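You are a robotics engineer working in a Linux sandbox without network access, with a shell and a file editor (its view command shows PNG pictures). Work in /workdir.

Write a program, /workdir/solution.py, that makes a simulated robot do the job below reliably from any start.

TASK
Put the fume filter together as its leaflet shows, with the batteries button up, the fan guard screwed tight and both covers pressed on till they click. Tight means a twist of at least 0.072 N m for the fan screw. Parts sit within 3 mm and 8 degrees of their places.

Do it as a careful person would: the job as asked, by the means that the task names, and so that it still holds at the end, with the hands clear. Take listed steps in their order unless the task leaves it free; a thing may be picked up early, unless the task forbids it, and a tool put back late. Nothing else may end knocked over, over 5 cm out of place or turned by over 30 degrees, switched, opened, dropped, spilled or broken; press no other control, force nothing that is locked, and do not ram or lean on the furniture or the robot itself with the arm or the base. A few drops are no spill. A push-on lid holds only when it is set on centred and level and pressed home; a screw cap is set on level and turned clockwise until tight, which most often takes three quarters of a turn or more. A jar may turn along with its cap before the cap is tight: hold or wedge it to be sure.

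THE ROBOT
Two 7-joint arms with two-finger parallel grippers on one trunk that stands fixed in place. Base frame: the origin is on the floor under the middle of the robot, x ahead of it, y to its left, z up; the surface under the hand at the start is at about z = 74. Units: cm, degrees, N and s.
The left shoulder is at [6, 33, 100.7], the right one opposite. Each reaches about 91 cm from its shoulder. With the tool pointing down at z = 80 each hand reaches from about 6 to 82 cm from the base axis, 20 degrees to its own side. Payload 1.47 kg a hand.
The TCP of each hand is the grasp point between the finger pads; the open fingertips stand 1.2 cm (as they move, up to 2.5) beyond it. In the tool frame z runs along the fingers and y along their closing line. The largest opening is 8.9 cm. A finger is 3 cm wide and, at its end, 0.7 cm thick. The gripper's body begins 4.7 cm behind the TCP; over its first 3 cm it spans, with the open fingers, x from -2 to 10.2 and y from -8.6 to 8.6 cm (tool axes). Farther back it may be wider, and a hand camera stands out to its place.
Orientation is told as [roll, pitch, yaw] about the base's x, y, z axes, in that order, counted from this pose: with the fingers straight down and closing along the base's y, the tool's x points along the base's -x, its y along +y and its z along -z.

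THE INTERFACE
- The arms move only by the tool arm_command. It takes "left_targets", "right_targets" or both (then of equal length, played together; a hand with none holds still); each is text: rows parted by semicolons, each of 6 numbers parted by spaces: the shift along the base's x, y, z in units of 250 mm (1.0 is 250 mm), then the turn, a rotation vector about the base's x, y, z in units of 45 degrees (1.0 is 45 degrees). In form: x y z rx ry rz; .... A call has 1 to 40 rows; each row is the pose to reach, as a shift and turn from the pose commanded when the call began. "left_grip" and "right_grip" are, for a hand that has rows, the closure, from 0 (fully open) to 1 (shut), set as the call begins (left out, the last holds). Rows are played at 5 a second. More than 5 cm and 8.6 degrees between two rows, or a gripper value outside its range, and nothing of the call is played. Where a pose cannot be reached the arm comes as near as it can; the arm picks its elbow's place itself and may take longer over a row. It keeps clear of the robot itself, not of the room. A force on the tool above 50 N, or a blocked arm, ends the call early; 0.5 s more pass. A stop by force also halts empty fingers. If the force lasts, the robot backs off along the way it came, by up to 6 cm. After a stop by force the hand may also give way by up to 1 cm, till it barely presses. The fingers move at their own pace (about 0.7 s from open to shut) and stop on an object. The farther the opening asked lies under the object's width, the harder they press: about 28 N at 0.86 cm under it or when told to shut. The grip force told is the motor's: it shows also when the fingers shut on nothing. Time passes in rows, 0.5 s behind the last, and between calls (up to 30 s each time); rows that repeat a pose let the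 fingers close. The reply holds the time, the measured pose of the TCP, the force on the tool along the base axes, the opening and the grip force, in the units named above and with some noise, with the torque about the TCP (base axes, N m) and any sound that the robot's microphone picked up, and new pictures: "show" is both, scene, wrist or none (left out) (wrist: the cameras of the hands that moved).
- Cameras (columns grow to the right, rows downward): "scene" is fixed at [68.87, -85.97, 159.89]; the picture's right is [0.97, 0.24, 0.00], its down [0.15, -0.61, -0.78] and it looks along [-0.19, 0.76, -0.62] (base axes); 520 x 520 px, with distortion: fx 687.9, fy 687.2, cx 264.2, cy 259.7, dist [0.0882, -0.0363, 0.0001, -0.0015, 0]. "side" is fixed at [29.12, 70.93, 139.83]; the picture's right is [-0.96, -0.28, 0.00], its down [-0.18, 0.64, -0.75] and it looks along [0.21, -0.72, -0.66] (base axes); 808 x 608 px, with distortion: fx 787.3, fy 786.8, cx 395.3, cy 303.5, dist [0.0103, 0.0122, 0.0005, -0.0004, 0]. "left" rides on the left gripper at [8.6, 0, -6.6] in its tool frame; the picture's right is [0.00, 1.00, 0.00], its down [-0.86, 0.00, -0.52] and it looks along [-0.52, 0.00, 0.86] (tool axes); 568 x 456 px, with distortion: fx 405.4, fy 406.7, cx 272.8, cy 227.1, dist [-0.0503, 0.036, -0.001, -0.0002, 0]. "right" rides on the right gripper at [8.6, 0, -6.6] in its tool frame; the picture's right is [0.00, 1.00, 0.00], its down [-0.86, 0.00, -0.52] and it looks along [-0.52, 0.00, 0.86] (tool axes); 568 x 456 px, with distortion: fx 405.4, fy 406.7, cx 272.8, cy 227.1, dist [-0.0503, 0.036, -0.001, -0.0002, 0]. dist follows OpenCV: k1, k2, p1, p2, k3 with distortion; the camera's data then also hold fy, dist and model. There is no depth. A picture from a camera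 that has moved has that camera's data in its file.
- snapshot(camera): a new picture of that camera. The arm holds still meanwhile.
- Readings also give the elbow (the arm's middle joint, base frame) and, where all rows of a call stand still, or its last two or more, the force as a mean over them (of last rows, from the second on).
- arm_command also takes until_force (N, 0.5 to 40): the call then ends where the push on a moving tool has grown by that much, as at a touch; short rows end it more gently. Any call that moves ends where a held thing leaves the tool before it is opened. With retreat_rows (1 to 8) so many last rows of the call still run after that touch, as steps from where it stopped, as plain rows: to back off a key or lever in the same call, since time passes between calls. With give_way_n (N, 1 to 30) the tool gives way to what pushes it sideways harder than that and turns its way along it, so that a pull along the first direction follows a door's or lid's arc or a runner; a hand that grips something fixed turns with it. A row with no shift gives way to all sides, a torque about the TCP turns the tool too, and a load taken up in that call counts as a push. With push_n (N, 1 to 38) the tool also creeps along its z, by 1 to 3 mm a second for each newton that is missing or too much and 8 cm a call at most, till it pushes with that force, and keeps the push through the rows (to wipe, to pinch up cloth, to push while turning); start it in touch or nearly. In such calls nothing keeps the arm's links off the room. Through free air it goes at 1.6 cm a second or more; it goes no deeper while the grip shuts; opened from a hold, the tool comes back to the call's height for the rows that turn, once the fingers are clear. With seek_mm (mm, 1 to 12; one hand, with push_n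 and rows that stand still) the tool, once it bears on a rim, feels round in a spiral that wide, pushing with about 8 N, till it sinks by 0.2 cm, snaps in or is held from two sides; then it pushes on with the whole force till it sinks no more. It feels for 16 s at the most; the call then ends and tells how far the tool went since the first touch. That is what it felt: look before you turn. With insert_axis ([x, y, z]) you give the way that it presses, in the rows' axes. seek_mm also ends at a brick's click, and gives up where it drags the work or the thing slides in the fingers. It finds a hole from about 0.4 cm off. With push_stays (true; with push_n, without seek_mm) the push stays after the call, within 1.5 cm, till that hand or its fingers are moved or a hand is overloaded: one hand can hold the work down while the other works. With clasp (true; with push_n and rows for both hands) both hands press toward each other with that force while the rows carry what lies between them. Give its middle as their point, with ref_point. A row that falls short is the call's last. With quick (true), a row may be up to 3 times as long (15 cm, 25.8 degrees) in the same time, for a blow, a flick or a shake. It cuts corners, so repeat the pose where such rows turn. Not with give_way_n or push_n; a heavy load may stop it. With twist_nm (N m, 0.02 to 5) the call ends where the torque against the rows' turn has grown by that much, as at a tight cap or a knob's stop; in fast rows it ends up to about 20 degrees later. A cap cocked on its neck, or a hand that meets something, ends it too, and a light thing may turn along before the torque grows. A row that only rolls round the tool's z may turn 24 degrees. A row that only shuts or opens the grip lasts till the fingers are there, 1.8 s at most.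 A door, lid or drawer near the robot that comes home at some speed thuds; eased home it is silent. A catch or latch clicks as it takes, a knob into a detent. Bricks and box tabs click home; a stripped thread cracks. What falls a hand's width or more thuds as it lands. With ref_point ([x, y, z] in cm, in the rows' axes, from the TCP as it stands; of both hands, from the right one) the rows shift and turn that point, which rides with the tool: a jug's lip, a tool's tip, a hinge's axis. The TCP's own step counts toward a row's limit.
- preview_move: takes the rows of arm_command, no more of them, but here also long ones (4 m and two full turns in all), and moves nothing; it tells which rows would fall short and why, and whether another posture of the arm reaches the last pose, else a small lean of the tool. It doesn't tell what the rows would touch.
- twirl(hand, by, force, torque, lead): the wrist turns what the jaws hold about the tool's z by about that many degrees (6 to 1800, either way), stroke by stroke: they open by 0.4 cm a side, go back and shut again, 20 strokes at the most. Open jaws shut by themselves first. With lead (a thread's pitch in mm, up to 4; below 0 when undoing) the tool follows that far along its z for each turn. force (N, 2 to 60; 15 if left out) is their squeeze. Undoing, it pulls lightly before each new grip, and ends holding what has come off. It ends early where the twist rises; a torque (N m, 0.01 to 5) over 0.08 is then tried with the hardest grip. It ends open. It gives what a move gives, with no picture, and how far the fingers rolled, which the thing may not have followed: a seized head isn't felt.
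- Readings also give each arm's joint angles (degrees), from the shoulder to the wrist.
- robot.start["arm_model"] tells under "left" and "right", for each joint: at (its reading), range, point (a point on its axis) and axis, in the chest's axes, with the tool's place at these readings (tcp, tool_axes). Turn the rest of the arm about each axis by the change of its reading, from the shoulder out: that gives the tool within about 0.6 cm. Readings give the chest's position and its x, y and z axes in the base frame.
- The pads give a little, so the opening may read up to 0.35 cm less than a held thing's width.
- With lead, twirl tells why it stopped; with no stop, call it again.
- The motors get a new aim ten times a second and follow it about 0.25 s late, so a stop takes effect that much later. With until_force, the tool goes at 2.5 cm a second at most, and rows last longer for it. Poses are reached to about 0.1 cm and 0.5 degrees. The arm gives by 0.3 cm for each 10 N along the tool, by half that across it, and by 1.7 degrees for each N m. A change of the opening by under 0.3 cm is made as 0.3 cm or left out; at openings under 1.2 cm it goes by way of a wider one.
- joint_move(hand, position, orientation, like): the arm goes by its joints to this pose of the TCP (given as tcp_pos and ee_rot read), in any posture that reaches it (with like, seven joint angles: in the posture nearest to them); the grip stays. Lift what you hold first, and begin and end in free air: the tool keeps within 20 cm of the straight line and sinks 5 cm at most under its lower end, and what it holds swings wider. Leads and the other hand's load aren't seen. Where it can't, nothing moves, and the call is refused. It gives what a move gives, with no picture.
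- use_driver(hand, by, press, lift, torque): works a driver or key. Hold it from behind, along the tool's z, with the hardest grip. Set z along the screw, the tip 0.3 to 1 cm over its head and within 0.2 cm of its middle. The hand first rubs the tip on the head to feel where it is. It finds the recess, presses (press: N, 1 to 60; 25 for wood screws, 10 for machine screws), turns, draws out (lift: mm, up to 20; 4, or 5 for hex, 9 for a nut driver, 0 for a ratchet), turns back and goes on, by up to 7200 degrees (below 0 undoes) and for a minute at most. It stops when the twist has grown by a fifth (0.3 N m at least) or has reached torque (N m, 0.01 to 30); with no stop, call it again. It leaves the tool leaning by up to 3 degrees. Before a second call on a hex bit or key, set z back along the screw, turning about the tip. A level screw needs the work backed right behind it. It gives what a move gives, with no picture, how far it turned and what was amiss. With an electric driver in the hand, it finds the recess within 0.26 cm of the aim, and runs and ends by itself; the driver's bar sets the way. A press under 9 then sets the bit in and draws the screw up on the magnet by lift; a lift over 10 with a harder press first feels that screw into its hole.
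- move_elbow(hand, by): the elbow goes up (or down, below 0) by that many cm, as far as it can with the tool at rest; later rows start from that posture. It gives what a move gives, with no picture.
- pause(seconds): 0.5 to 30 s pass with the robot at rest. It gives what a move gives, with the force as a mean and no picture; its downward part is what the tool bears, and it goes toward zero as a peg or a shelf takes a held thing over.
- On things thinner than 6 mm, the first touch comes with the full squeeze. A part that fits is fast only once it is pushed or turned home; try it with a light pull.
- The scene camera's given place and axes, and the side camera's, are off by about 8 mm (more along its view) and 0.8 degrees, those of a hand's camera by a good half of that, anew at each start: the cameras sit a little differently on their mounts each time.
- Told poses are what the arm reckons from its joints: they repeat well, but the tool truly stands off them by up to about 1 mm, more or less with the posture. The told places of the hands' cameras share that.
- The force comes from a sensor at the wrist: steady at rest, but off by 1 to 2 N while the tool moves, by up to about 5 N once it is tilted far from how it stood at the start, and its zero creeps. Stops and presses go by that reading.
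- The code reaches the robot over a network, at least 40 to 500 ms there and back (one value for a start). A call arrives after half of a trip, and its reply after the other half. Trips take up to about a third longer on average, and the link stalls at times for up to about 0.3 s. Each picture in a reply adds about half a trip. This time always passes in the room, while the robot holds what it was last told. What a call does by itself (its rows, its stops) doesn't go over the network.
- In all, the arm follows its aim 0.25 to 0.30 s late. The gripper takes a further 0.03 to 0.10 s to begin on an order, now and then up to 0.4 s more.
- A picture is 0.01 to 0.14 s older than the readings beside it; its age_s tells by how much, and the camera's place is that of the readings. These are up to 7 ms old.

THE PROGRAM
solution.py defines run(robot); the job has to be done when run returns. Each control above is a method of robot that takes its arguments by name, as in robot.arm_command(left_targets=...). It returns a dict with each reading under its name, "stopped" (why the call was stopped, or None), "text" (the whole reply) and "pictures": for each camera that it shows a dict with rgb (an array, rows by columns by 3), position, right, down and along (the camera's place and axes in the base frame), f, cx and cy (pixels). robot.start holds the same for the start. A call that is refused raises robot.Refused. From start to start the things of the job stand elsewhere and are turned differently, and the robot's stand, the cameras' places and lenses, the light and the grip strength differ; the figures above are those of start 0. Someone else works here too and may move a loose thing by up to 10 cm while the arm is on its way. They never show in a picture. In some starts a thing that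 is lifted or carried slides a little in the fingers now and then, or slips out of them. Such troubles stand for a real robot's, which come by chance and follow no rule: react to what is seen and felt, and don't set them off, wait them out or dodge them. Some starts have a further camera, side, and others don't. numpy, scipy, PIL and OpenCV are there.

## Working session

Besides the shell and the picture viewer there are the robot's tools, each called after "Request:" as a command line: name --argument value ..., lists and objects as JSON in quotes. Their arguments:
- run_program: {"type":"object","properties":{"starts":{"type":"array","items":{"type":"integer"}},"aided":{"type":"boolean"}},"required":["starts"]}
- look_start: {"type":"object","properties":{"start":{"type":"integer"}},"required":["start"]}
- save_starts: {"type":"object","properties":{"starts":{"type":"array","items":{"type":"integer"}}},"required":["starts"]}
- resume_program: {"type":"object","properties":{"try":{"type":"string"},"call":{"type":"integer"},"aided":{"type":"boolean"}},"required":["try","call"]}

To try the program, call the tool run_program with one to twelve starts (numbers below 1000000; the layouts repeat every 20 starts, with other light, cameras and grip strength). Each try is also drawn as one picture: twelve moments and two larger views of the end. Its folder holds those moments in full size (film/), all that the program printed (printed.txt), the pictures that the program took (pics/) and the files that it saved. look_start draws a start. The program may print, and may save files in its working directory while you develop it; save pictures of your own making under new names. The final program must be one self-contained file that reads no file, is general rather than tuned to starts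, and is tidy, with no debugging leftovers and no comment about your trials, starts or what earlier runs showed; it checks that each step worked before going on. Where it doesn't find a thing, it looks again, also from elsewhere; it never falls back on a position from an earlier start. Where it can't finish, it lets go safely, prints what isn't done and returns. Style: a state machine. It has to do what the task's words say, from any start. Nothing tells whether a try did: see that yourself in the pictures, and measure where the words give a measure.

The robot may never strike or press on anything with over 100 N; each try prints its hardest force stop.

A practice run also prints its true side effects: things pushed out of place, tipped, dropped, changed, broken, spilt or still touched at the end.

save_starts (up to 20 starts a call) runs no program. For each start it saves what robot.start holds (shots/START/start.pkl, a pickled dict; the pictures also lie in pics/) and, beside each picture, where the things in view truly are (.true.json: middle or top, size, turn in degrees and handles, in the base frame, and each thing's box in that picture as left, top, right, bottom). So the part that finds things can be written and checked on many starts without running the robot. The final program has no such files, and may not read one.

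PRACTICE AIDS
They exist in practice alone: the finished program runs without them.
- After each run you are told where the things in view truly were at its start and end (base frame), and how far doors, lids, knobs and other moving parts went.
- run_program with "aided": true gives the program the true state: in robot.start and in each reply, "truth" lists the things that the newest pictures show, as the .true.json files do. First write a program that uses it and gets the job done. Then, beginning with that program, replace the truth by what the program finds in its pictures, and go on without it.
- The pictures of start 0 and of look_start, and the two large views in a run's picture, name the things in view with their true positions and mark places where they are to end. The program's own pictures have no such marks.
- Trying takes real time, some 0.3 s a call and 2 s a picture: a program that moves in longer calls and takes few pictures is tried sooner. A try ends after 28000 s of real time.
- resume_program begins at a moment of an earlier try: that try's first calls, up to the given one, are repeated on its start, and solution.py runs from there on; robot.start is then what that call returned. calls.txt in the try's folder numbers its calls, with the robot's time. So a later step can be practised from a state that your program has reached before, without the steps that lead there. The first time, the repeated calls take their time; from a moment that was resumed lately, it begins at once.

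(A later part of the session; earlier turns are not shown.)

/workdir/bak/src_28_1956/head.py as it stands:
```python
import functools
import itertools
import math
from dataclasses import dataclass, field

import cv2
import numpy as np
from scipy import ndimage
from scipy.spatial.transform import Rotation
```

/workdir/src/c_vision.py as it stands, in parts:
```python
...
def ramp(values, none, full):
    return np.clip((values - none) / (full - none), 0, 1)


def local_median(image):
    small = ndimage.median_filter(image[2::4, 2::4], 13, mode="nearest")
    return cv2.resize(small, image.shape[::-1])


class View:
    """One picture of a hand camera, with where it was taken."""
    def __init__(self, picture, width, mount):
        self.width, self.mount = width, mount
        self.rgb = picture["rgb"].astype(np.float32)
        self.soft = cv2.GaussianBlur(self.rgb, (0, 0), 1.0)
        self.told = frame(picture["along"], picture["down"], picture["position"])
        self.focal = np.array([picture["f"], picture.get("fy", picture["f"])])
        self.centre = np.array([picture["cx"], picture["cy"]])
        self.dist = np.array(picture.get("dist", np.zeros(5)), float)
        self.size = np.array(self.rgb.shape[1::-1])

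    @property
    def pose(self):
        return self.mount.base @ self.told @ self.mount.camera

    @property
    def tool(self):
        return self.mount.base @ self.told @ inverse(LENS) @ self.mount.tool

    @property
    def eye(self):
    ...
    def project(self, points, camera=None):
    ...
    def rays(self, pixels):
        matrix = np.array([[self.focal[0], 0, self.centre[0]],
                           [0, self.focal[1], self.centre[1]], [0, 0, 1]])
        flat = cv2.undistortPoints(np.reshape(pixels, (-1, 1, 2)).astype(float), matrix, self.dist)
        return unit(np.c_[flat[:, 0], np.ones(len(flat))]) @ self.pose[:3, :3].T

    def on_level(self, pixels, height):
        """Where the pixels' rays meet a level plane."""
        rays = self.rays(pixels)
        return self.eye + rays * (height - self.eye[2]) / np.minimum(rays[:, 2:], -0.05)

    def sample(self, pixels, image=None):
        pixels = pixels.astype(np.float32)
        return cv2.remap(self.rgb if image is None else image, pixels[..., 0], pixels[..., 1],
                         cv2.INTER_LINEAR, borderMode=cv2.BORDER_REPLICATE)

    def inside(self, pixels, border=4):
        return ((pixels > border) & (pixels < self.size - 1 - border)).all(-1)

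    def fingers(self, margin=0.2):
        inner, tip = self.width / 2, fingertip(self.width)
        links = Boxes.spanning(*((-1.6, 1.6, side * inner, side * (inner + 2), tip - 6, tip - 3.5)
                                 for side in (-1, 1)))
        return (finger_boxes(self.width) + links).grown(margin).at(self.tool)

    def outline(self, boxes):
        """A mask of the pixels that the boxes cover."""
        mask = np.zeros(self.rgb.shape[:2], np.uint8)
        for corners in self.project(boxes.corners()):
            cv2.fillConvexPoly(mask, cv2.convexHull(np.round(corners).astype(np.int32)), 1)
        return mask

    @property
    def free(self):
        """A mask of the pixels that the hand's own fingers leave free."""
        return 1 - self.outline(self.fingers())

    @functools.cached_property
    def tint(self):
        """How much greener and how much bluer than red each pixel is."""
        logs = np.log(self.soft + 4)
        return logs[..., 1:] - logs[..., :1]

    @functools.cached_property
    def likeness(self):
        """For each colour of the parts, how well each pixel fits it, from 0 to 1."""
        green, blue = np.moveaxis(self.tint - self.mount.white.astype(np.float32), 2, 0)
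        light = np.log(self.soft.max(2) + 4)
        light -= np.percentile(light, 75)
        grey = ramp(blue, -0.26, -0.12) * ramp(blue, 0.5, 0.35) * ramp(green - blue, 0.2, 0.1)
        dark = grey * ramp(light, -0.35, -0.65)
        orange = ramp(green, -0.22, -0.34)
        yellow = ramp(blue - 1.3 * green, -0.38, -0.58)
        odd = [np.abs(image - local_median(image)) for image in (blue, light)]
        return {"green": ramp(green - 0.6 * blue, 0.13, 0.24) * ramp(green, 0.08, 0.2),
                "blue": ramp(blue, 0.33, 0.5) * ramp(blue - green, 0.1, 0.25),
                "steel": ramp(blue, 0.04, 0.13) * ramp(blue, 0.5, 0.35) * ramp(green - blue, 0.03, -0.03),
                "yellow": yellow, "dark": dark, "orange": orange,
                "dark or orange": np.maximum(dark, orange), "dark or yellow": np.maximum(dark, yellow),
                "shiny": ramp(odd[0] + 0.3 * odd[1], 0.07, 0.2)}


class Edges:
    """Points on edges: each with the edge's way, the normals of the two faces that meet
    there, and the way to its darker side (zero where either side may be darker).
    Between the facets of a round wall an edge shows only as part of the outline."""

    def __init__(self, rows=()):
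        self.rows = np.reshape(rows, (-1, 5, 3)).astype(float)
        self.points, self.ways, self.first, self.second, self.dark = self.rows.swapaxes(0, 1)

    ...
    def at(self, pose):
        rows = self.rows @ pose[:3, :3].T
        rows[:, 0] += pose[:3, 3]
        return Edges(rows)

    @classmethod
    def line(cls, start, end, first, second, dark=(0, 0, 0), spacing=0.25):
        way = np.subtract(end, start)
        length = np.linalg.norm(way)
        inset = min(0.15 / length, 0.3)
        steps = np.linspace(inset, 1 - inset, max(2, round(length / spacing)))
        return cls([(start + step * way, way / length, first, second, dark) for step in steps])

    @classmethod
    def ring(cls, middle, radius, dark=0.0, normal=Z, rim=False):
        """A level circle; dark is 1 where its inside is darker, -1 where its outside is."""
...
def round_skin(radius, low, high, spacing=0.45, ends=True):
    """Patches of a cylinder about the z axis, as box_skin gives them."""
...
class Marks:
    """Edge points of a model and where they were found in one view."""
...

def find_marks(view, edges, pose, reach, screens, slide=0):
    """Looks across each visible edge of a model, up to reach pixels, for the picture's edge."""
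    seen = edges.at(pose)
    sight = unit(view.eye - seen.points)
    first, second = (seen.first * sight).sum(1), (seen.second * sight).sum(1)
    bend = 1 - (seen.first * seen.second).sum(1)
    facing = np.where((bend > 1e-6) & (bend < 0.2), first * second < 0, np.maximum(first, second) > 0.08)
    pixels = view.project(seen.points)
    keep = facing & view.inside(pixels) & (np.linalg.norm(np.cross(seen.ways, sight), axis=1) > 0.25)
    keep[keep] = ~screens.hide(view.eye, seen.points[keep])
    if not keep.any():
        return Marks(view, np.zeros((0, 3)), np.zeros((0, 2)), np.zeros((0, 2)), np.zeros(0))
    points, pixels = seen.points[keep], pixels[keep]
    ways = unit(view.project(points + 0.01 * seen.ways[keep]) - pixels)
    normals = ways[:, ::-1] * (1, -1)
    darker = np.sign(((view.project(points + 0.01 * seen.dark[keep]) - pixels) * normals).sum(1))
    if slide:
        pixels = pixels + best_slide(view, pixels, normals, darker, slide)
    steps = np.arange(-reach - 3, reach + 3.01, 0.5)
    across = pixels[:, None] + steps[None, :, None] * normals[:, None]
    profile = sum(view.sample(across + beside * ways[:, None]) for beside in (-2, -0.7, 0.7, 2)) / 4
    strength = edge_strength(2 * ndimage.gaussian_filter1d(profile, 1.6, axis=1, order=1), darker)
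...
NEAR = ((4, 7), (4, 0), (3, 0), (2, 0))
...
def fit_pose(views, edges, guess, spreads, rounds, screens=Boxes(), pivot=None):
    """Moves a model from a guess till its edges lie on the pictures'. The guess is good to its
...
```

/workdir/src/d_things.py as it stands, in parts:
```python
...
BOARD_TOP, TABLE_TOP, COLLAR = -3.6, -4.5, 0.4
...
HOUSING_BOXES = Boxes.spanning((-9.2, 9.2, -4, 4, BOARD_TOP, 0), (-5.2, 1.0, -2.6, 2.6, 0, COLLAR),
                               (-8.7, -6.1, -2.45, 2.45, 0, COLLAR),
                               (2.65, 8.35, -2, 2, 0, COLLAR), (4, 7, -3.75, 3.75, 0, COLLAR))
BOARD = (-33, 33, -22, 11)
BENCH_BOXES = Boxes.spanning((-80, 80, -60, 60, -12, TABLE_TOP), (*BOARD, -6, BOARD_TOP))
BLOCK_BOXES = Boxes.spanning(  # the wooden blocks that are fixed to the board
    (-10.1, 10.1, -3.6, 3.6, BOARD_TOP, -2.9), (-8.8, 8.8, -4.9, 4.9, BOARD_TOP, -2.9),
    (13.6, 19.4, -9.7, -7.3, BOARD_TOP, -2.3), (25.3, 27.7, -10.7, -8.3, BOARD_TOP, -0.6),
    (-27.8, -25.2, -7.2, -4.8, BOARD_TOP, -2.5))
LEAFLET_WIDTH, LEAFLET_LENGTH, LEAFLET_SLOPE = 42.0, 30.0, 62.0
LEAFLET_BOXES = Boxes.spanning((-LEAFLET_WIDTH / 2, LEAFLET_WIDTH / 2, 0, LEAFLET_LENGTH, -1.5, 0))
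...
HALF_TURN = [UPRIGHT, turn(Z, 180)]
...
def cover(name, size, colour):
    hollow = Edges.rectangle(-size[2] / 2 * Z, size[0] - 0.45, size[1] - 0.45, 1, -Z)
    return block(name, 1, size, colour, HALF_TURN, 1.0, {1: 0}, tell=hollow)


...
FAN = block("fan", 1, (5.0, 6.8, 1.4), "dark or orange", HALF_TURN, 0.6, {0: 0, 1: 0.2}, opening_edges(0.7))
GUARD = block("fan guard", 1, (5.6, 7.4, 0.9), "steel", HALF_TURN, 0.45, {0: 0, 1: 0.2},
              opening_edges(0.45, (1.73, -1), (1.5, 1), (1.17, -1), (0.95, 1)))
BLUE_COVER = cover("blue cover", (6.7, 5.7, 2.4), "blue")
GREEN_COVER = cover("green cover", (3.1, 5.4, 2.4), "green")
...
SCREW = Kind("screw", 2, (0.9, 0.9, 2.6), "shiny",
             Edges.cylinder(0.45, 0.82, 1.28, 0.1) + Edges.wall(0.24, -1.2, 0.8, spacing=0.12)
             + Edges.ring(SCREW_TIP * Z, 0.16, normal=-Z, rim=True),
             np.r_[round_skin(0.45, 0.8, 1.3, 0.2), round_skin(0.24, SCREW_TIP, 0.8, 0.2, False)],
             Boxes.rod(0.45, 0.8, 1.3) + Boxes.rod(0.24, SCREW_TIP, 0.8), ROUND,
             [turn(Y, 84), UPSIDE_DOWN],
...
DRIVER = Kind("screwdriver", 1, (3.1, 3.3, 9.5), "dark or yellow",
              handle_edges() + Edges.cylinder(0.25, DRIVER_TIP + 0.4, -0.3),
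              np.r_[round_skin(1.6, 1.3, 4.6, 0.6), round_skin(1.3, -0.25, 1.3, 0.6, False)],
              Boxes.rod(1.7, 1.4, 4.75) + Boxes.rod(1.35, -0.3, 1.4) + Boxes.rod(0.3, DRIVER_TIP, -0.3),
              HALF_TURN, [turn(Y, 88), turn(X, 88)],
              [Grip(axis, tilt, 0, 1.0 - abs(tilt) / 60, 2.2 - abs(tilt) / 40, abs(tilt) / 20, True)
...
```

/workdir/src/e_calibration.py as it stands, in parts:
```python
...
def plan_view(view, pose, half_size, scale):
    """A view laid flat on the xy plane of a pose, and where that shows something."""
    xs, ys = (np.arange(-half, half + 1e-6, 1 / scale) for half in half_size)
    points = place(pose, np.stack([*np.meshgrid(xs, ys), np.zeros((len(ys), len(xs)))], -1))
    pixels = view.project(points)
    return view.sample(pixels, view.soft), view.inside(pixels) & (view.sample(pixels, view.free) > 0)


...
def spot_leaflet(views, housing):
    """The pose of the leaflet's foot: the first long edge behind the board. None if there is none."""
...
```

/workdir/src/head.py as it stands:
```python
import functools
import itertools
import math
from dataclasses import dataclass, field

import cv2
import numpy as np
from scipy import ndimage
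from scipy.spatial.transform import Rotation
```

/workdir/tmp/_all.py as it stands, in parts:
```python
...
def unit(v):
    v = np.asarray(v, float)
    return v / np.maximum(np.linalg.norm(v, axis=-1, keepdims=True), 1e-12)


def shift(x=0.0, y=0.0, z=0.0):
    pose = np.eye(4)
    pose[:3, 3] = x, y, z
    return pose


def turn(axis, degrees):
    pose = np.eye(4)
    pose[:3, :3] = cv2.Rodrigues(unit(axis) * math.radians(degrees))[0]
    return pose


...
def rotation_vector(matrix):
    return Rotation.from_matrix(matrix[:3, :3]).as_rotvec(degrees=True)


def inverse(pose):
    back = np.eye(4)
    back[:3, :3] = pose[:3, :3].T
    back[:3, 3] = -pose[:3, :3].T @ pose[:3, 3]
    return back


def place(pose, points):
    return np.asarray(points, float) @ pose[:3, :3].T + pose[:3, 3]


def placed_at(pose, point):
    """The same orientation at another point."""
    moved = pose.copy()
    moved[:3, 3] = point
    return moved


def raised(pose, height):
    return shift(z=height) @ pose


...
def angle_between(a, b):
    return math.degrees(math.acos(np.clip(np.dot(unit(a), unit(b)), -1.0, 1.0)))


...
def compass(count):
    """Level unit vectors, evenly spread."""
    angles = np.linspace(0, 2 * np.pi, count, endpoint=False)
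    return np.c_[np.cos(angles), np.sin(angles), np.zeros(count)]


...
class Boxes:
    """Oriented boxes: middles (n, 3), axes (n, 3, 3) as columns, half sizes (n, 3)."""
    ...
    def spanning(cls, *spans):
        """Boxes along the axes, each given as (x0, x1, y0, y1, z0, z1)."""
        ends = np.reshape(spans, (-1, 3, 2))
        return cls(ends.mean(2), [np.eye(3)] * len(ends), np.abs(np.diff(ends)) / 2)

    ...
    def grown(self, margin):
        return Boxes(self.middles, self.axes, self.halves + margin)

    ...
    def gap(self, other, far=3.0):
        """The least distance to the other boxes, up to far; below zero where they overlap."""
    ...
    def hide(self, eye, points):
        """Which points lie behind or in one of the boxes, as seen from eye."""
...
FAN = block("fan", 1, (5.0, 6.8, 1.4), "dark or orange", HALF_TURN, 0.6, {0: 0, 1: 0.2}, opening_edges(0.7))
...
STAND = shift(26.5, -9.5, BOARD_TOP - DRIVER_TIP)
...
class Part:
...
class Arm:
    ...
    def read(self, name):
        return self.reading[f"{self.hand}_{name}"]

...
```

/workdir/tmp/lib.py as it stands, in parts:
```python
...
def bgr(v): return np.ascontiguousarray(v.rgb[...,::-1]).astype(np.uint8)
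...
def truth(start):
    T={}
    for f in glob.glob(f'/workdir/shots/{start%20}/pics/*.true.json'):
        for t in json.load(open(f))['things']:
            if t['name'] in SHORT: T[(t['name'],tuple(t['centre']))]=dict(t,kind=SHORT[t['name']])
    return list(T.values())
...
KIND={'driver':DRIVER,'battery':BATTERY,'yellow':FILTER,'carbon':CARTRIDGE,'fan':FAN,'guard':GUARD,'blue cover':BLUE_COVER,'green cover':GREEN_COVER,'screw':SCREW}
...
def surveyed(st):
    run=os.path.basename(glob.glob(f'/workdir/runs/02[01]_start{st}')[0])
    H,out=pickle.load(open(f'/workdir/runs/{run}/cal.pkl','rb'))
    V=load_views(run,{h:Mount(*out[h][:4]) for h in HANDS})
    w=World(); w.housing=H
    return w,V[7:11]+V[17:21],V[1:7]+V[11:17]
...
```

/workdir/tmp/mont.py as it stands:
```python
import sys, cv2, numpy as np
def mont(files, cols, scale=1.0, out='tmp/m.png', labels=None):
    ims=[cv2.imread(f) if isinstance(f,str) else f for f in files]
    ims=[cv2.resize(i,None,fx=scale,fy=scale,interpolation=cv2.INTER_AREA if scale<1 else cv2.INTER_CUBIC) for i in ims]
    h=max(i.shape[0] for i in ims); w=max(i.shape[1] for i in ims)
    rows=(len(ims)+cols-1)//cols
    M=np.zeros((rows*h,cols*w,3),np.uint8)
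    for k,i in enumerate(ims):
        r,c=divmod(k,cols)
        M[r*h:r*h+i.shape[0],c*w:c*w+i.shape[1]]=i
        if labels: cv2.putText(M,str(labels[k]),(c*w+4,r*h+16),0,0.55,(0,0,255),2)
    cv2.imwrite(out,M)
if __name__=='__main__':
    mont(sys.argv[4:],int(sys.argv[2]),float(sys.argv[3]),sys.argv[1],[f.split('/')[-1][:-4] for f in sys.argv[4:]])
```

View /workdir/tmp/o.png

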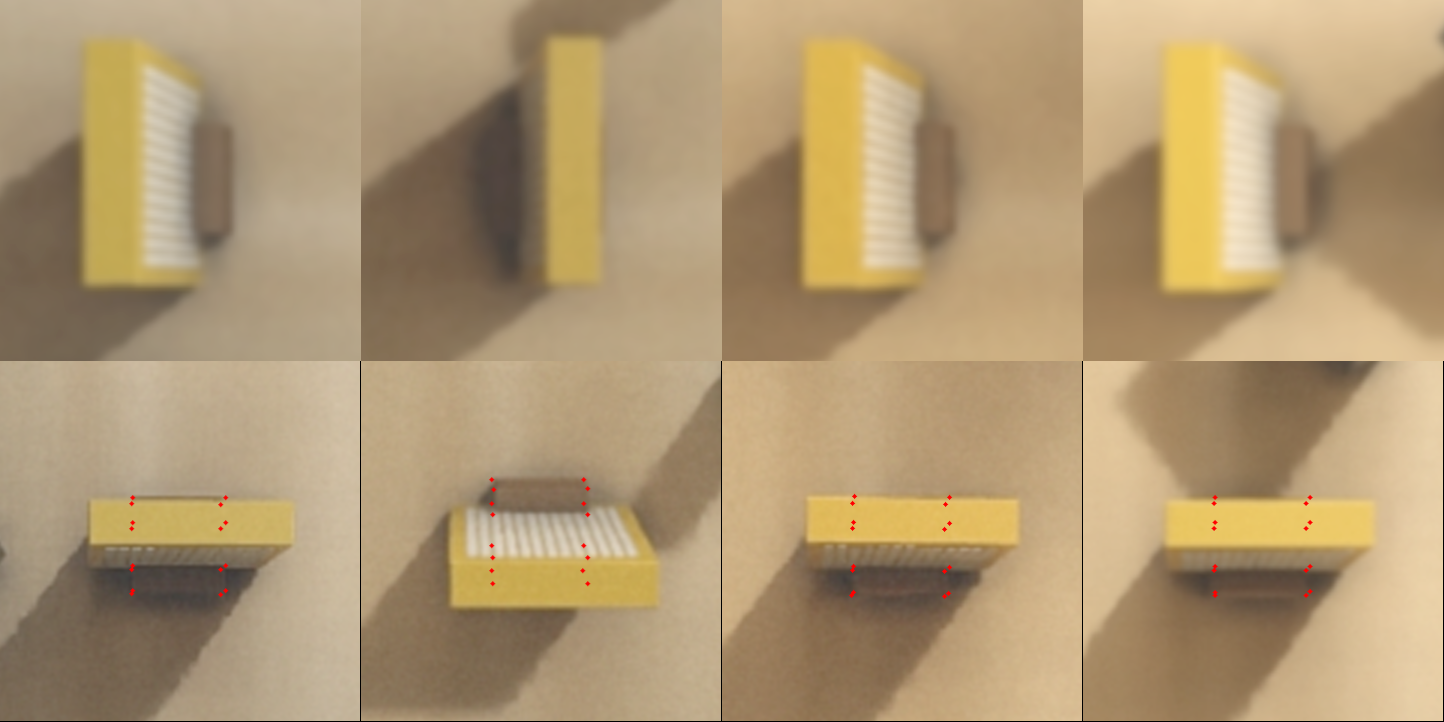

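```bash
cd /workdir; python3 - <<'EOF'
p='/workdir/src/c_vision.py'; s=open(p).read()
a=s.index('    @functools.cached_property\n    def likeness'); b=s.index('class Edges:')
s=s[:a]+'''    @functools.cached_property
    def slopes(self):
        """For each of eight directions, how clearly the picture changes along it, from -1 to 1."""
        logs = np.log(self.soft + 20)
        across, down = (cv2.Sobel(logs, -1, dx, 1 - dx, scale=0.125) for dx in (1, 0))
        steep = np.array([np.sqrt(((x * across + y * down) ** 2).mean(2))
                          for x, y, _ in compass(16)[:8].astype(np.float32)])
        steep *= (steep / (steep.max(0) + 1e-6)) ** 6
        clear = np.array([cv2.GaussianBlur(layer / (layer + 0.02), (0, 0), 1.2) for layer in steep])
        return clear - 0.6 * clear.mean(0)

    @functools.cached_property
    def ground(self):
        """The rays of every fourth pixel, as a picture."""
        columns, rows = np.meshgrid(*(np.arange(1.5, end, 4) for end in self.size))
        return self.rays(np.stack([columns, rows], -1)).reshape(*rows.shape, 3)

    def covered(self, boxes):
        """A coarse mask of the pixels that boxes cover, however far these reach out of the picture."""
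        hidden = boxes.hide(self.eye, self.eye + 200 * self.ground.reshape(-1, 3))
        return cv2.resize(hidden.reshape(self.ground.shape[:2]).astype(np.float32), self.size) > 0.5


'''+s[b:]
s=s.replace('''def local_median(image):
    small = ndimage.median_filter(image[2::4, 2::4], 13, mode="nearest")
    return cv2.resize(small, image.shape[::-1])


''','')
a=s.index('def find_marks'); b=s.index('    ways = unit(view.project(points + 0.01 * seen.ways[keep]) - pixels)')
s=s[:a]+'''def find_marks(view, edges, pose, reach, screens, slide=0):
    """Looks across each visible edge of a model, up to reach pixels, for the picture's edge."""
    seen = edges.at(pose)
    pixels = view.project(seen.points)
    keep = seen.facing(view.eye) & view.inside(pixels)
    keep[keep] = ~screens.hide(view.eye, seen.points[keep])
    if not keep.any():
        return Marks(view, np.zeros((0, 3)), np.zeros((0, 2)), np.zeros((0, 2)), np.zeros(0))
    points, pixels = seen.points[keep], pixels[keep]
'''+s[b:]
s=s.replace('''        return Edges(rows)

    @classmethod
    def line''','''        return Edges(rows)

    def facing(self, eye):
        """Which of the edges the body itself leaves in sight."""
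        sight = unit(eye - self.points)
        first, second = (self.first * sight).sum(1), (self.second * sight).sum(1)
        bend = 1 - (self.first * self.second).sum(1)
        shown = np.where((bend > 1e-6) & (bend < 0.2), first * second < 0, np.maximum(first, second) > 0.08)
        return shown & (np.abs((self.ways * sight).sum(1)) < 0.97)

    @classmethod
    def line''')
open(p,'w').write(s)

p='/workdir/src/d_things.py'; s=open(p).read()
s=s.replace("    (-27.8, -25.2, -7.2, -4.8, BOARD_TOP, -2.5))","    (-27.7, -27.05, -7.2, -4.8, BOARD_TOP, -2.5), (-25.95, -25.3, -7.2, -4.8, BOARD_TOP, -2.5))")
s=s.replace('''BOARD = (-33, 33, -22, 11)
BENCH_BOXES = Boxes.spanning((-80, 80, -60, 60, -12, TABLE_TOP), (*BOARD, -6, BOARD_TOP))''','''BOARD = (-33, 33, -22, 11)
BOARD_BOXES = Boxes.spanning((*BOARD, TABLE_TOP, BOARD_TOP))
BENCH_BOXES = BOARD_BOXES + Boxes.spanning((-80, 80, -60, 60, -12, TABLE_TOP))''')
s=s.replace('"steel", HALF_TURN','"grille", HALF_TURN').replace('"dark or orange"','"dark orange"').replace('"dark or yellow"','"dark yellow"')
s=s.replace('BLUE_COVER = cover(','GUARD.skin = round_skin(2.0, -0.45, 0.45)[-12:]  # the grille alone tells it from the table\nBLUE_COVER = cover(')
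open(p,'w').write(s)
EOF
cat > src/f_search.py <<'EOF'

# --------------------------------------------------------------------------- finding the parts

class Trouble(Exception):
    """A step did not work out."""


class World:
    """What is known of the bench."""

    def __init__(self):
        self.housing = self.leaflet = None
        self.parts = []

    def level(self, height):
        return self.housing[2, 3] + height

    def fixtures(self, without=None):
        """The blocks, the housing and the parts that are in their seats."""
        return sum((part.boxes for part in self.parts if part.fitted and part is not without),
                   (HOUSING_BOXES + BLOCK_BOXES).at(self.housing))

    def things(self, without=None):
        """All that stands on the bench."""
        boxes = self.fixtures(without) + LEAFLET_BOXES.at(self.leaflet)
        return sum((part.boxes for part in self.parts if not part.fitted and part is not without), boxes)

    def screens(self, without=None):
        """What may hide a part's edges."""
        return (self.things(without) + BOARD_BOXES.at(self.housing)).grown(-0.08)

    def floor(self, points, without=None):
        """The height of what lies under each point, loose parts aside."""
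        x, y, _ = np.moveaxis(place(inverse(self.housing), points), -1, 0)
        corners = (self.fixtures(without).at(inverse(self.housing)) + BOARD_BOXES).corners()
        height = np.full(x.shape, TABLE_TOP)
        for low, high in zip(corners.min(1), corners.max(1)):
            over = (x > low[0]) & (x < high[0]) & (y > low[1]) & (y < high[1])
            height[over] = np.maximum(height[over], high[2])
        return self.level(height)

    def within(self, points):
        """Which points lie on or round the board, and before the leaflet."""
        x, y, _ = np.moveaxis(place(inverse(self.housing), points), -1, 0)
        along, _, before = np.moveaxis(place(inverse(self.leaflet), points), -1, 0)
        return ((x > BOARD[0] - 12) & (x < BOARD[1] + 14) & (y > BOARD[2] - 12) & (y < BOARD[3] + 12)
                & ((before > 0.1) | (np.abs(along) > LEAFLET_WIDTH / 2 + 1)))


class Shades:
    """For each pixel of a view, from 0 to 1, how well it fits the look of each kind of part."""

    def __init__(self, view, world):
        self.view = view
        self.greener, self.bluer = np.moveaxis(view.tint - view.mount.white.astype(np.float32), 2, 0).copy()
        self.light = np.log(view.soft.max(2) + 10)
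        self.scale = view.focal[0] / (view.eye[2] - world.level(BOARD_TOP))  # pixels to a cm
        self.housing = view.outline(HOUSING_BOXES.at(world.housing)) > 0
        self.wood = view.covered(BOARD_BOXES.at(world.housing)) & ~self.housing
        self.table = ~(self.wood | self.housing | view.covered(LEAFLET_BOXES.at(world.leaflet)))

    def usual(self, image, surface):
        chosen = surface & (self.view.free > 0)
        return np.percentile(image[chosen], 60) if chosen.any() else 0.0

    def thin(self, image, across):
        """By how much streaks and spots up to so many cm across stand over their ground."""
        disc = cv2.getStructuringElement(cv2.MORPH_ELLIPSE, (2 * round(across * self.scale / 2) + 1,) * 2)
        return cv2.morphologyEx(image, cv2.MORPH_TOPHAT, disc)

    @functools.cached_property
    def green(self):
        return ramp(self.greener - 0.6 * self.bluer, 0.13, 0.24) * ramp(self.greener, 0.06, 0.18)

    @functools.cached_property
    def blue(self):
        return ramp(self.bluer, 0.28, 0.45) * ramp(self.bluer - self.greener, 0.1, 0.25)

    @functools.cached_property
    def yellow(self):
        return ramp(self.bluer - 1.3 * self.greener, -0.38, -0.58)

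    @functools.cached_property
    def orange(self):
        return ramp(self.greener - 0.25 * self.bluer, -0.14, -0.22)

    @functools.cached_property
    def grey(self):
        """Neither coloured nor wood."""
        wood = min(self.usual(self.bluer, self.wood), -0.3)
        return (ramp(self.bluer, wood + 0.05, wood + 0.2) * (1 - self.blue)
                * ramp(self.greener - self.bluer, 0.3, 0.2) * (1 - self.green))

    @functools.cached_property
    def dark(self):
        darker = self.wood.astype(np.float32)
        for surface in (self.housing, self.table):
            darker[surface] = ramp(self.light[surface] - self.usual(self.light, surface), -0.1, -0.45)
        return self.grey * darker

    @functools.cached_property
    def grille(self):
        slots = cv2.GaussianBlur(self.thin(-self.light, 0.6), (0, 0), 0.4 * self.scale)
        return ramp(slots, 0.03, 0.15) * cv2.GaussianBlur(self.grey, (0, 0), 0.4 * self.scale)

    @functools.cached_property
    def shiny(self):
        streaks = self.thin(self.light, 1.3) + self.thin(-self.light, 1.3)
        greyer = ramp(self.thin(self.bluer, 1.5), 0.06, 0.2) * ramp(streaks, 0.05, 0.2)
        return np.where(self.wood, greyer, ramp(streaks, 0.15, 0.5))


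def off_rest(kind, pose):
    """How many degrees a pose leans from the nearest in which the part rests on a level surface."""
    return angle_between(nearest_up(kind, pose), pose[2, :3])


def nearest_up(kind, pose):
    """The part's own axis that would point up if it settled from this pose."""
    if kind.is_round:
        ups = [np.r_[unit(pose[2, :2] + 1e-9) * np.linalg.norm(rest[2, :2]), rest[2, 2]] for rest in kind.rests]
    else:
        ups = [(rest @ spin)[2, :3] for rest in kind.rests for spin in kind.turns]
    return max(ups, key=lambda up: up @ pose[2, :3])


class Search:
    """Looks for one kind of part in some views: first by its colour, then by its edges."""

    def __init__(self, world, kind, views, without=None):
        self.world, self.kind, self.views, self.without = world, kind, views, without
        self.screens = world.screens(without)
        self.known = sum((part.boxes for part in world.parts if part is not without),
                         BLOCK_BOXES.at(world.housing))

    @functools.lru_cache(maxsize=64)
    def votes(self, view):
        """For each pixel, from -1 to 1, whether it shows such a part; 0 where it cannot tell."""
        view.shades = view.shades or Shades(view, self.world)
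        likeness = np.max([getattr(view.shades, colour) for colour in self.kind.colour.split()], 0)
        clear = view.free * (1 - view.outline(self.known.grown(0.1)))
        return cv2.GaussianBlur(((2 * likeness - 1) * clear).astype(np.float32), (0, 0), 0.8)

    def seeds(self, most):
        """The patches that look most like the part: a point of each, and from where it was seen."""
        found, span = [], sorted(self.kind.size)[1]
        for view in self.views:
            votes = np.maximum(self.votes(view), 0)[::2, ::2]
            blur = max(0.25 * span, 0.35) * view.shades.scale / 2
            weight = cv2.GaussianBlur(votes, (0, 0), blur) - 0.8 * cv2.GaussianBlur(votes, (0, 0), 3 * blur)
            peaks = (weight == ndimage.maximum_filter(weight, int(2 * blur) + 3)) & (weight > 0.05)
            if peaks.any():
                points = view.on_level(2 * np.argwhere(peaks)[:, ::-1],
                                       self.world.level(BOARD_TOP + 0.5 * min(self.kind.size)))
                found += [(merit, point, view.eye) for merit, point, inside
                          in zip(weight[peaks], points, self.world.within(points)) if inside]
        seeds = []
        for _, point, eye in sorted(found, key=lambda entry: -entry[0]):
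            if all(np.linalg.norm(point - other) > 0.4 * span + 0.6 for other, _ in seeds):
                seeds.append((point, eye))
        return seeds[:most]

    def best_views(self, point, most=3):
        """The nearest views that show a point."""
        shown = [view for view in self.views if view.inside(view.project(point), 15)
                 and not (view.fingers() + self.screens).hide(view.eye, point[None])[0]]
        return sorted(shown, key=lambda view: np.linalg.norm(view.eye - point))[:most]

    def attitudes(self, leaning):
        """Rotations to try: the part's rests, or else the leans between them, at all yaws."""
        kind = self.kind
        if leaning:
            rests = [turn(axis, lean) for axis in (Y, X)[:2 - kind.is_round] for lean in (22, 45, 68)]
        else:
            rests = kind.rests[:2 if kind.is_round else 3]
        upright = [kind.is_round and abs(rest[2, 2]) > 0.99 for rest in rests]
        whole = leaning or kind in (SCREW, DRIVER)
        return [turn(Z, yaw) @ rest for rest, same in zip(rests, upright)
                for yaw in np.arange(0, 1 if same else 360 if whole else 180, 9)]

    def levels(self, point, eye):
        """The heights of the surfaces on which a part that is seen along this ray may rest."""
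        heights = self.world.level(np.arange(TABLE_TOP, 4, 0.5))
        ray = eye + np.outer((heights - eye[2]) / (point[2] - eye[2]), point - eye)
        points = ray[:, None] + 1.2 * compass(4)
        floors = self.world.floor(points, self.without)
        over = points[..., 2] - floors
        return np.unique(np.round(floors[(over > 0) & (over < max(self.kind.size) / 2 + 0.5)], 2))[:3]

    def evidence(self, pose, view, shifts):
        """How well a view's edges and colours bear out a pose, for each of some shifts of it."""
        middle = pose[:3, 3]
        moves = view.project(middle + shifts) - view.project(middle)
        edges, skin = self.kind.edges.at(pose), self.kind.skin @ pose[:3, :3].T
        areas = skin[:, 1] @ unit(view.eye - middle)
        some, patches = (np.flatnonzero(shown) for shown in (edges.facing(view.eye), areas > 0))
        some, patches = some[::1 + len(some) // 70], patches[::1 + len(patches) // 50]
        pixels = view.project(edges.points[some])
        ways = view.project(edges.points[some] + 0.01 * edges.ways[some]) - pixels
        layers = np.round(np.arctan2(ways[:, 0], -ways[:, 1]) * 8 / np.pi).astype(int) % 8
        spots = np.r_[pixels, view.project(middle + skin[patches, 0])][:, None] + moves
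        columns, rows = np.moveaxis(np.clip(np.round(spots).astype(int), 0, view.size - 1), 2, 0)
        shown, count = view.inside(spots) * view.free[rows, columns], len(some)
        edged = view.slopes[layers[:, None], rows[:count], columns[:count]] * shown[:count]
        coloured = self.votes(view)[rows[count:], columns[count:]] * shown[count:]
        return edged.mean(0) + 0.15 * areas[patches] @ coloured / (areas[patches].sum() + 1e-6)

    def guesses(self, point, eye, views, leaning, most=4):
        """The poses near a seed that the views bear out best."""
        reach = 0.4 + max(self.kind.size) / 4.5
        steps = np.linspace(-reach, reach, 21)
        shifts = np.stack([*np.meshgrid(steps, steps), np.zeros((21, 21))], -1).reshape(-1, 3)
        found = []
        for level, attitude in itertools.product(self.levels(point, eye), self.attitudes(leaning)):
            height = level - place(attitude, self.kind.hull)[:, 2].min()
            pose = placed_at(attitude, eye + (point - eye) * (height - eye[2]) / (point[2] - eye[2]))
            merits = sum(self.evidence(pose, view, shifts) for view in views)
            found.append((merits.max(), shift(*shifts[merits.argmax()]) @ pose))
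        found.sort(key=lambda entry: -entry[0])
        return [pose for merit, pose in found[:most] if merit > 0.6 * found[0][0]]

    def levelled(self, pose):
        """The nearest pose in which the part rests on a level surface."""
        way = pose[:3, :3] @ nearest_up(self.kind, pose)
        level = placed_at(turn(np.cross(way, Z) + 1e-9, angle_between(way, Z)) @ pose, pose[:3, 3])
        floors = self.world.floor(pose[:3, 3] + 0.3 * compass(4), self.without)
        drops = floors - place(level, self.kind.edges.points)[:, 2].min()
        return raised(level, drops[np.abs(drops).argmin()])

    def refined(self, guess, views):
        """A guess moved onto the edges in the views; lying level unless they speak against that."""
        edges, rounds = self.kind.edges, NEAR + ((2, 0),)
        leaning = fit_pose(views, edges, guess, (0.4, 0.4, 0.15, 5, 5, 8), rounds, self.screens)
        if off_rest(self.kind, leaning.pose) > 20:
            return leaning
        level = fit_pose(views, edges, self.levelled(leaning.pose), (0.4, 0.4, 0.01, 0.1, 0.1, 8),
                         rounds, self.screens)
        return level if level.share > leaning.share - 0.1 else leaning

    def merit(self, fit, views):
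        """How well edges and colours bear a pose out, from 0 to 1."""
        skin, votes, areas = self.kind.skin @ fit.pose[:3, :3].T, 0.0, 1e-6
        for view in views:
            pixels = view.project(fit.pose[:3, 3] + skin[:, 0])
            shown = np.maximum(skin[:, 1] @ unit(view.eye - fit.pose[:3, 3]), 0) * view.inside(pixels)
            votes, areas = votes + shown @ view.sample(pixels[None], self.votes(view))[0], areas + shown.sum()
        possible = self.kind.boxes.at(fit.pose).grown(-0.2).gap(self.screens) > 0
        return possible * fit.share * (0.65 + 0.35 * votes / areas)

    def around(self, point, eye, leaning):
        """The best pose near a seed, and its merit."""
        views = self.best_views(point)
        fits = [self.refined(guess, views) for guess in (self.guesses(point, eye, views[:2], leaning) if views else ())]
        return max(((fit.pose, self.merit(fit, views)) for fit in fits), key=lambda entry: entry[1],
                   default=(None, 0.0))

    def run(self, most, leaning=False):
        """Poses with their merits, the best first."""
        found = [self.around(point, eye, leaning) for point, eye in self.seeds(most)]
        return sorted((entry for entry in found if entry[1] > 0), key=lambda entry: -entry[1])


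EOF
python3 - <<'EOF'
p='/workdir/src/c_vision.py'; s=open(p).read()
s=s.replace("        self.width, self.mount = width, mount\n","        self.width, self.mount, self.shades = width, mount, None\n")
s=s.replace("    @property\n    def free(self):","    @functools.cached_property\n    def free(self):")
open(p,'w').write(s)
p='/workdir/src/e_calibration.py'; s=open(p).read()
s=s.replace("view.sample(pixels, view.free) > 0","view.sample(pixels, view.free) > 0")
open(p,'w').write(s)
EOF
cd tmp; cat > t_v.py <<'EOF'
from lib import *
rows=[]
for a in sys.argv[1:]:
    st,i=map(int,a.split(',')); w,S,C=surveyed(st); w.leaflet=spot_leaflet(S,w.housing)
    v=S[i]; L=Shades(v,w)
    a=np.stack([L.dark,L.grille,L.yellow],-1); b=np.stack([L.shiny,L.green,L.orange],-1)
    rows.append(np.hstack([bgr(v),(a*255).astype(np.uint8),(b*255).astype(np.uint8)]))
cv2.imwrite('o.png',cv2.resize(np.vstack(rows),None,fx=.85,fy=.85,interpolation=cv2.INTER_AREA))
EOF
python3 t_v.py 6,1 13,6 1,3
```

```text
(no output)
```

View /workdir/tmp/o.png

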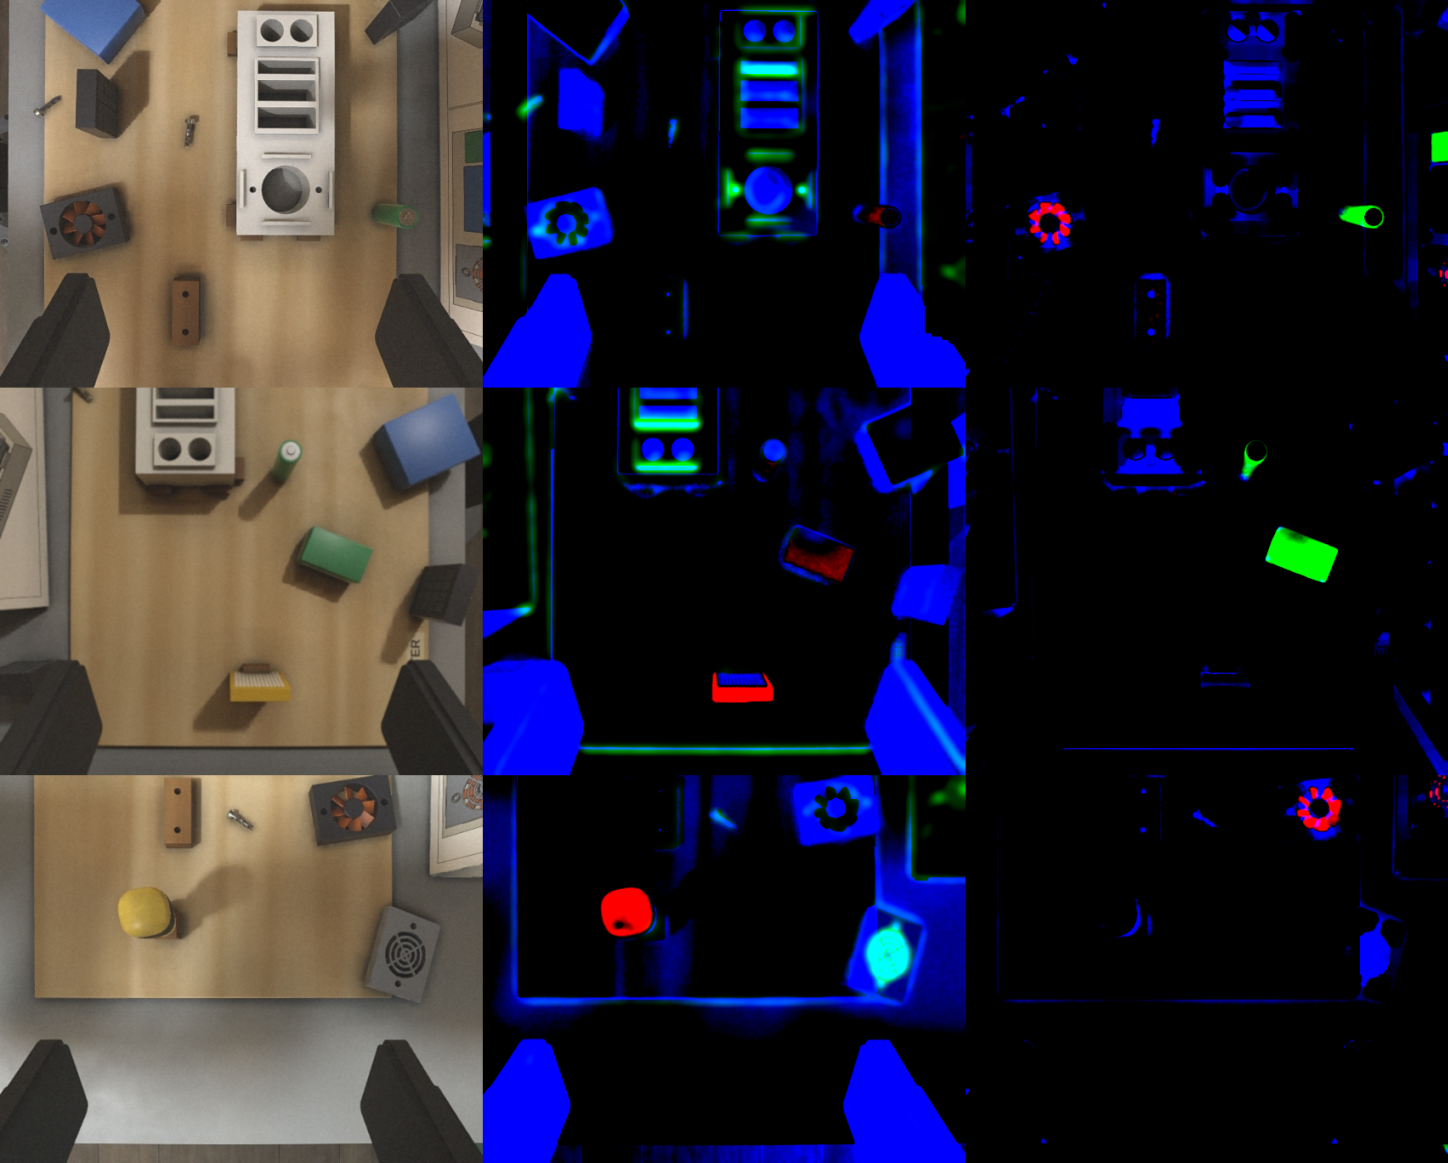

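```bash
cd /workdir; python3 - <<'EOF'
p='/workdir/src/f_search.py'; s=open(p).read()
s=s.replace('''    def __init__(self, world, kind, views, without=None):
        self.world, self.kind, self.views, self.without = world, kind, views, without
        self.screens = world.screens(without)
        self.known = sum((part.boxes for part in world.parts if part is not without),
                         BLOCK_BOXES.at(world.housing))

    @functools.lru_cache(maxsize=64)
    def votes(self, view):''','''    def __init__(self, world, kind, views, without=None):
        self.world, self.kind, self.views, self.without = world, kind, views, without
        self.screens = world.screens(without)
        self.votes = functools.lru_cache(maxsize=None)(self.votes_of)

    def votes_of(self, view):''')
s=s.replace('''        clear = view.free * (1 - view.outline(self.known.grown(0.1)))
''','''        known = sum((part.boxes for part in self.world.parts if part is not self.without),
                    BLOCK_BOXES.at(self.world.housing))
        clear = view.free * (1 - view.outline(known.grown(0.1)))
''')
s=s.replace('''    def seeds(self, most):''','''    def seeds(self, most, on_housing):''')
s=s.replace('''            votes = np.maximum(self.votes(view), 0)[::2, ::2]
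''','''            votes = np.maximum(self.votes(view), 0)
            votes = (votes if on_housing else votes * ~view.shades.housing)[::2, ::2]
''')
s=s.replace('''    def run(self, most, leaning=False):
        """Poses with their merits, the best first."""
        found = [self.around(point, eye, leaning) for point, eye in self.seeds(most)]''','''    def run(self, most, leaning=False):
        """Poses with their merits, the best first."""
        found = [self.around(point, eye, leaning) for point, eye in self.seeds(most, leaning)]''')
open(p,'w').write(s)
EOF
cd tmp; OMP_NUM_THREADS=1 python3 t_f6.py
```

```text
Shell command timed out.
Tool interaction exceeded 880.0 seconds.
```

```bash

```

```text
(no output)
```

```bash
cd /workdir/tmp; pkill -f t_f6.py; free -m | head -2; cat > t_p.py <<'EOF'
from lib import *
import cProfile,pstats,time
w,S,C=surveyed(4); w.leaflet=spot_leaflet(S,w.housing); w.parts.append(Part(DRIVER,w.housing@STAND,True))
pr=cProfile.Profile(); pr.enable()
R=Search(w,FAN,S).run(3); print([(round(m,2),P[:3,3]) for P,m in R])
pr.disable(); pstats.Stats(pr).sort_stats('cumtime').print_stats(14)
EOF
OMP_NUM_THREADS=1 timeout 120 python3 t_p.py | cut -c1-150
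```

```text
               total        used        free      shared  buff/cache   available
Mem:            3984         294        3766          13          96        3690
[(np.float64(0.28), array([ 68.15 , -19.979,  75.627]))]
         132451 function calls (132304 primitive calls) in 0.902 seconds

   Ordered by: cumulative time
   List reduced from 355 to 14 due to restriction <14>

   ncalls  tottime  percall  cumtime  percall filename:lineno(function)
        1    0.000    0.000    0.901    0.901 /workdir/tmp/_all.py:1152(run)
        3    0.000    0.000    0.647    0.216 /workdir/tmp/_all.py:1145(around)
      179    0.001    0.000    0.440    0.002 {built-in method builtins.sum}
        1    0.001    0.001    0.422    0.422 /workdir/tmp/_all.py:1103(guesses)
      180    0.000    0.000    0.418    0.002 /workdir/tmp/_all.py:1112(<genexpr>)
      120    0.103    0.001    0.417    0.003 /workdir/tmp/_all.py:1085(evidence)
     3560    0.297    0.000    0.297    0.000 {method 'reduce' of 'numpy.ufunc' objects}
        1    0.003    0.003    0.254    0.254 /workdir/tmp/_all.py:1038(seeds)
        4    0.000    0.000    0.221    0.055 /workdir/tmp/_all.py:1125(refined)
        8    0.003    0.000    0.218    0.027 /workdir/tmp/_all.py:1029(votes_of)
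        8    0.001    0.000    0.217    0.027 /workdir/tmp/_all.py:587(fit_pose)
        8    0.012    0.002    0.167    0.021 /workdir/tmp/_all.py:947(__init__)
       80    0.014    0.000    0.150    0.002 /workdir/tmp/_all.py:526(find_marks)
```

```bash
cd /workdir; python3 - <<'EOF'
p='/workdir/src/f_search.py'; s=open(p).read()
s=s.replace('''        self.votes = functools.lru_cache(maxsize=None)(self.votes_of)

    def votes_of(self, view):
        """For each pixel, from -1 to 1, whether it shows such a part; 0 where it cannot tell."""
        view.shades = view.shades or Shades(view, self.world)
''','''        self.votes = {view: self.votes_of(view) for view in views}

    def votes_of(self, view):
        """For each pixel, from -1 to 1, whether it shows such a part; 0 where it cannot tell."""
        view.shades = view.shades or Shades(view, self.world)
''')
s=s.replace("self.votes(view)","self.votes[view]")
s=s.replace("        self.view = view\n        self.greener","        self.free = view.free > 0\n        self.greener")
s=s.replace("surface & (self.view.free > 0)","surface & self.free")
open(p,'w').write(s)
p='/workdir/src/c_vision.py'; s=open(p).read()
s=s.replace("        return clear - 0.6 * clear.mean(0)","        return (clear - 0.6 * clear.mean(0)).astype(np.float16)")
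s=s.replace('''    @functools.cached_property
    def tint''','''    @property
    def tint''')
s=s.replace("        self.rgb = picture[\"rgb\"].astype(np.float32)\n","        self.rgb = picture[\"rgb\"].astype(np.float32)\n")
open(p,'w').write(s)
p='/workdir/src/f_search.py'; s=open(p).read()
s=s.replace("rows[:count], columns[:count]] * shown[:count]","rows[:count], columns[:count]].astype(float) * shown[:count]")
open(p,'w').write(s)
EOF
cd tmp; cat > t_p.py <<'EOF'
from lib import *
st=int(sys.argv[1]); k=KIND[sys.argv[2]]
w,S,C=surveyed(st); w.leaflet=spot_leaflet(S,w.housing); w.parts.append(Part(DRIVER,w.housing@STAND,True))
print([t['centre'] for t in truth(st) if t['kind']==sys.argv[2]])
s=Search(w,k,S)
for p,e in s.seeds(8,False):
    vs=s.best_views(p); print(p,len(vs),s.levels(p,e))
    for g in s.guesses(p,e,vs[:2],False) if vs else ():
        f=s.refined(g,vs); print('    ',six(g)[:3],round(f.share,2),round(s.merit(f,vs),2),six(f.pose)[:3],round(angle_between(f.pose[:3,2],Z)))
EOF
cat >> lib.py <<'EOF'
def six(pose): return np.r_[pose[:3, 3], rotation_vector(pose)].round(2)
EOF
OMP_NUM_THREADS=1 timeout 120 python3 t_p.py 4 fan| cut -c1-150
```

```text
[[42.9, 1.9, 75.6]]
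[ 66.541 -19.477  75.638] 2 [74.94]
     [ 68.07 -20.05  75.63] 0.43 0.0 [ 68.03 -20.17  75.7 ] 13
     [ 67.12 -19.67  75.63] 0.31 0.25 [ 67.11 -19.47  75.63] 0
     [ 68.07 -20.24  75.63] 0.29 0.27 [ 68.1  -20.01  75.63] 0
     [ 68.26 -19.48  75.63] 0.31 0.28 [ 68.15 -19.98  75.63] 0
[34.153 15.096 75.638] 0 [74.04]
[34.135  8.19  75.638] 0 [74.04]
[46.978 13.241 75.638] 3 [74.94]
     [48.29 12.46 78.33] 0.3 0.23 [48.06 12.31 78.33] 90
     [47.79 12.41 77.43] 0.29 0.21 [47.48 12.26 77.43] 90
     [46.57 12.08 78.33] 0.28 0.21 [45.96 12.08 78.33] 90
     [46.57 12.66 78.33] 0.18 0.13 [45.92 12.4  78.33] 90
[34.118  1.353 75.638] 0 [74.04]
[34.196 23.732 75.638] 0 [74.04]
[74.182 -2.046 75.638] 3 [74.04 74.94]
     [73.65 -0.11 77.43] 0.26 0.15 [74.12 -0.01 76.53] 90
     [73.92 -0.03 76.53] 0.4 0.22 [74.09 -0.02 76.38] 94
     [73.46 -2.4  77.43] 0.22 0.13 [73.27 -2.3  77.43] 90
     [73.46 -0.11 77.43] 0.35 0.2 [73.52 -0.15 77.37] 95
[73.875  8.784 75.638] 3 [74.04 74.94]
     [73.62 10.42 76.53] 0.31 0.18 [73.52 10.16 76.53] 90
     [73.17 10.54 77.43] 0.29 0.0 [72.81 10.92 76.53] 90
     [73.43 10.42 76.53] 0.14 0.0 [73.02 10.09 76.53] 90
     [73.62  9.28 76.53] 0.29 0.16 [73.62  9.04 76.53] 90
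```

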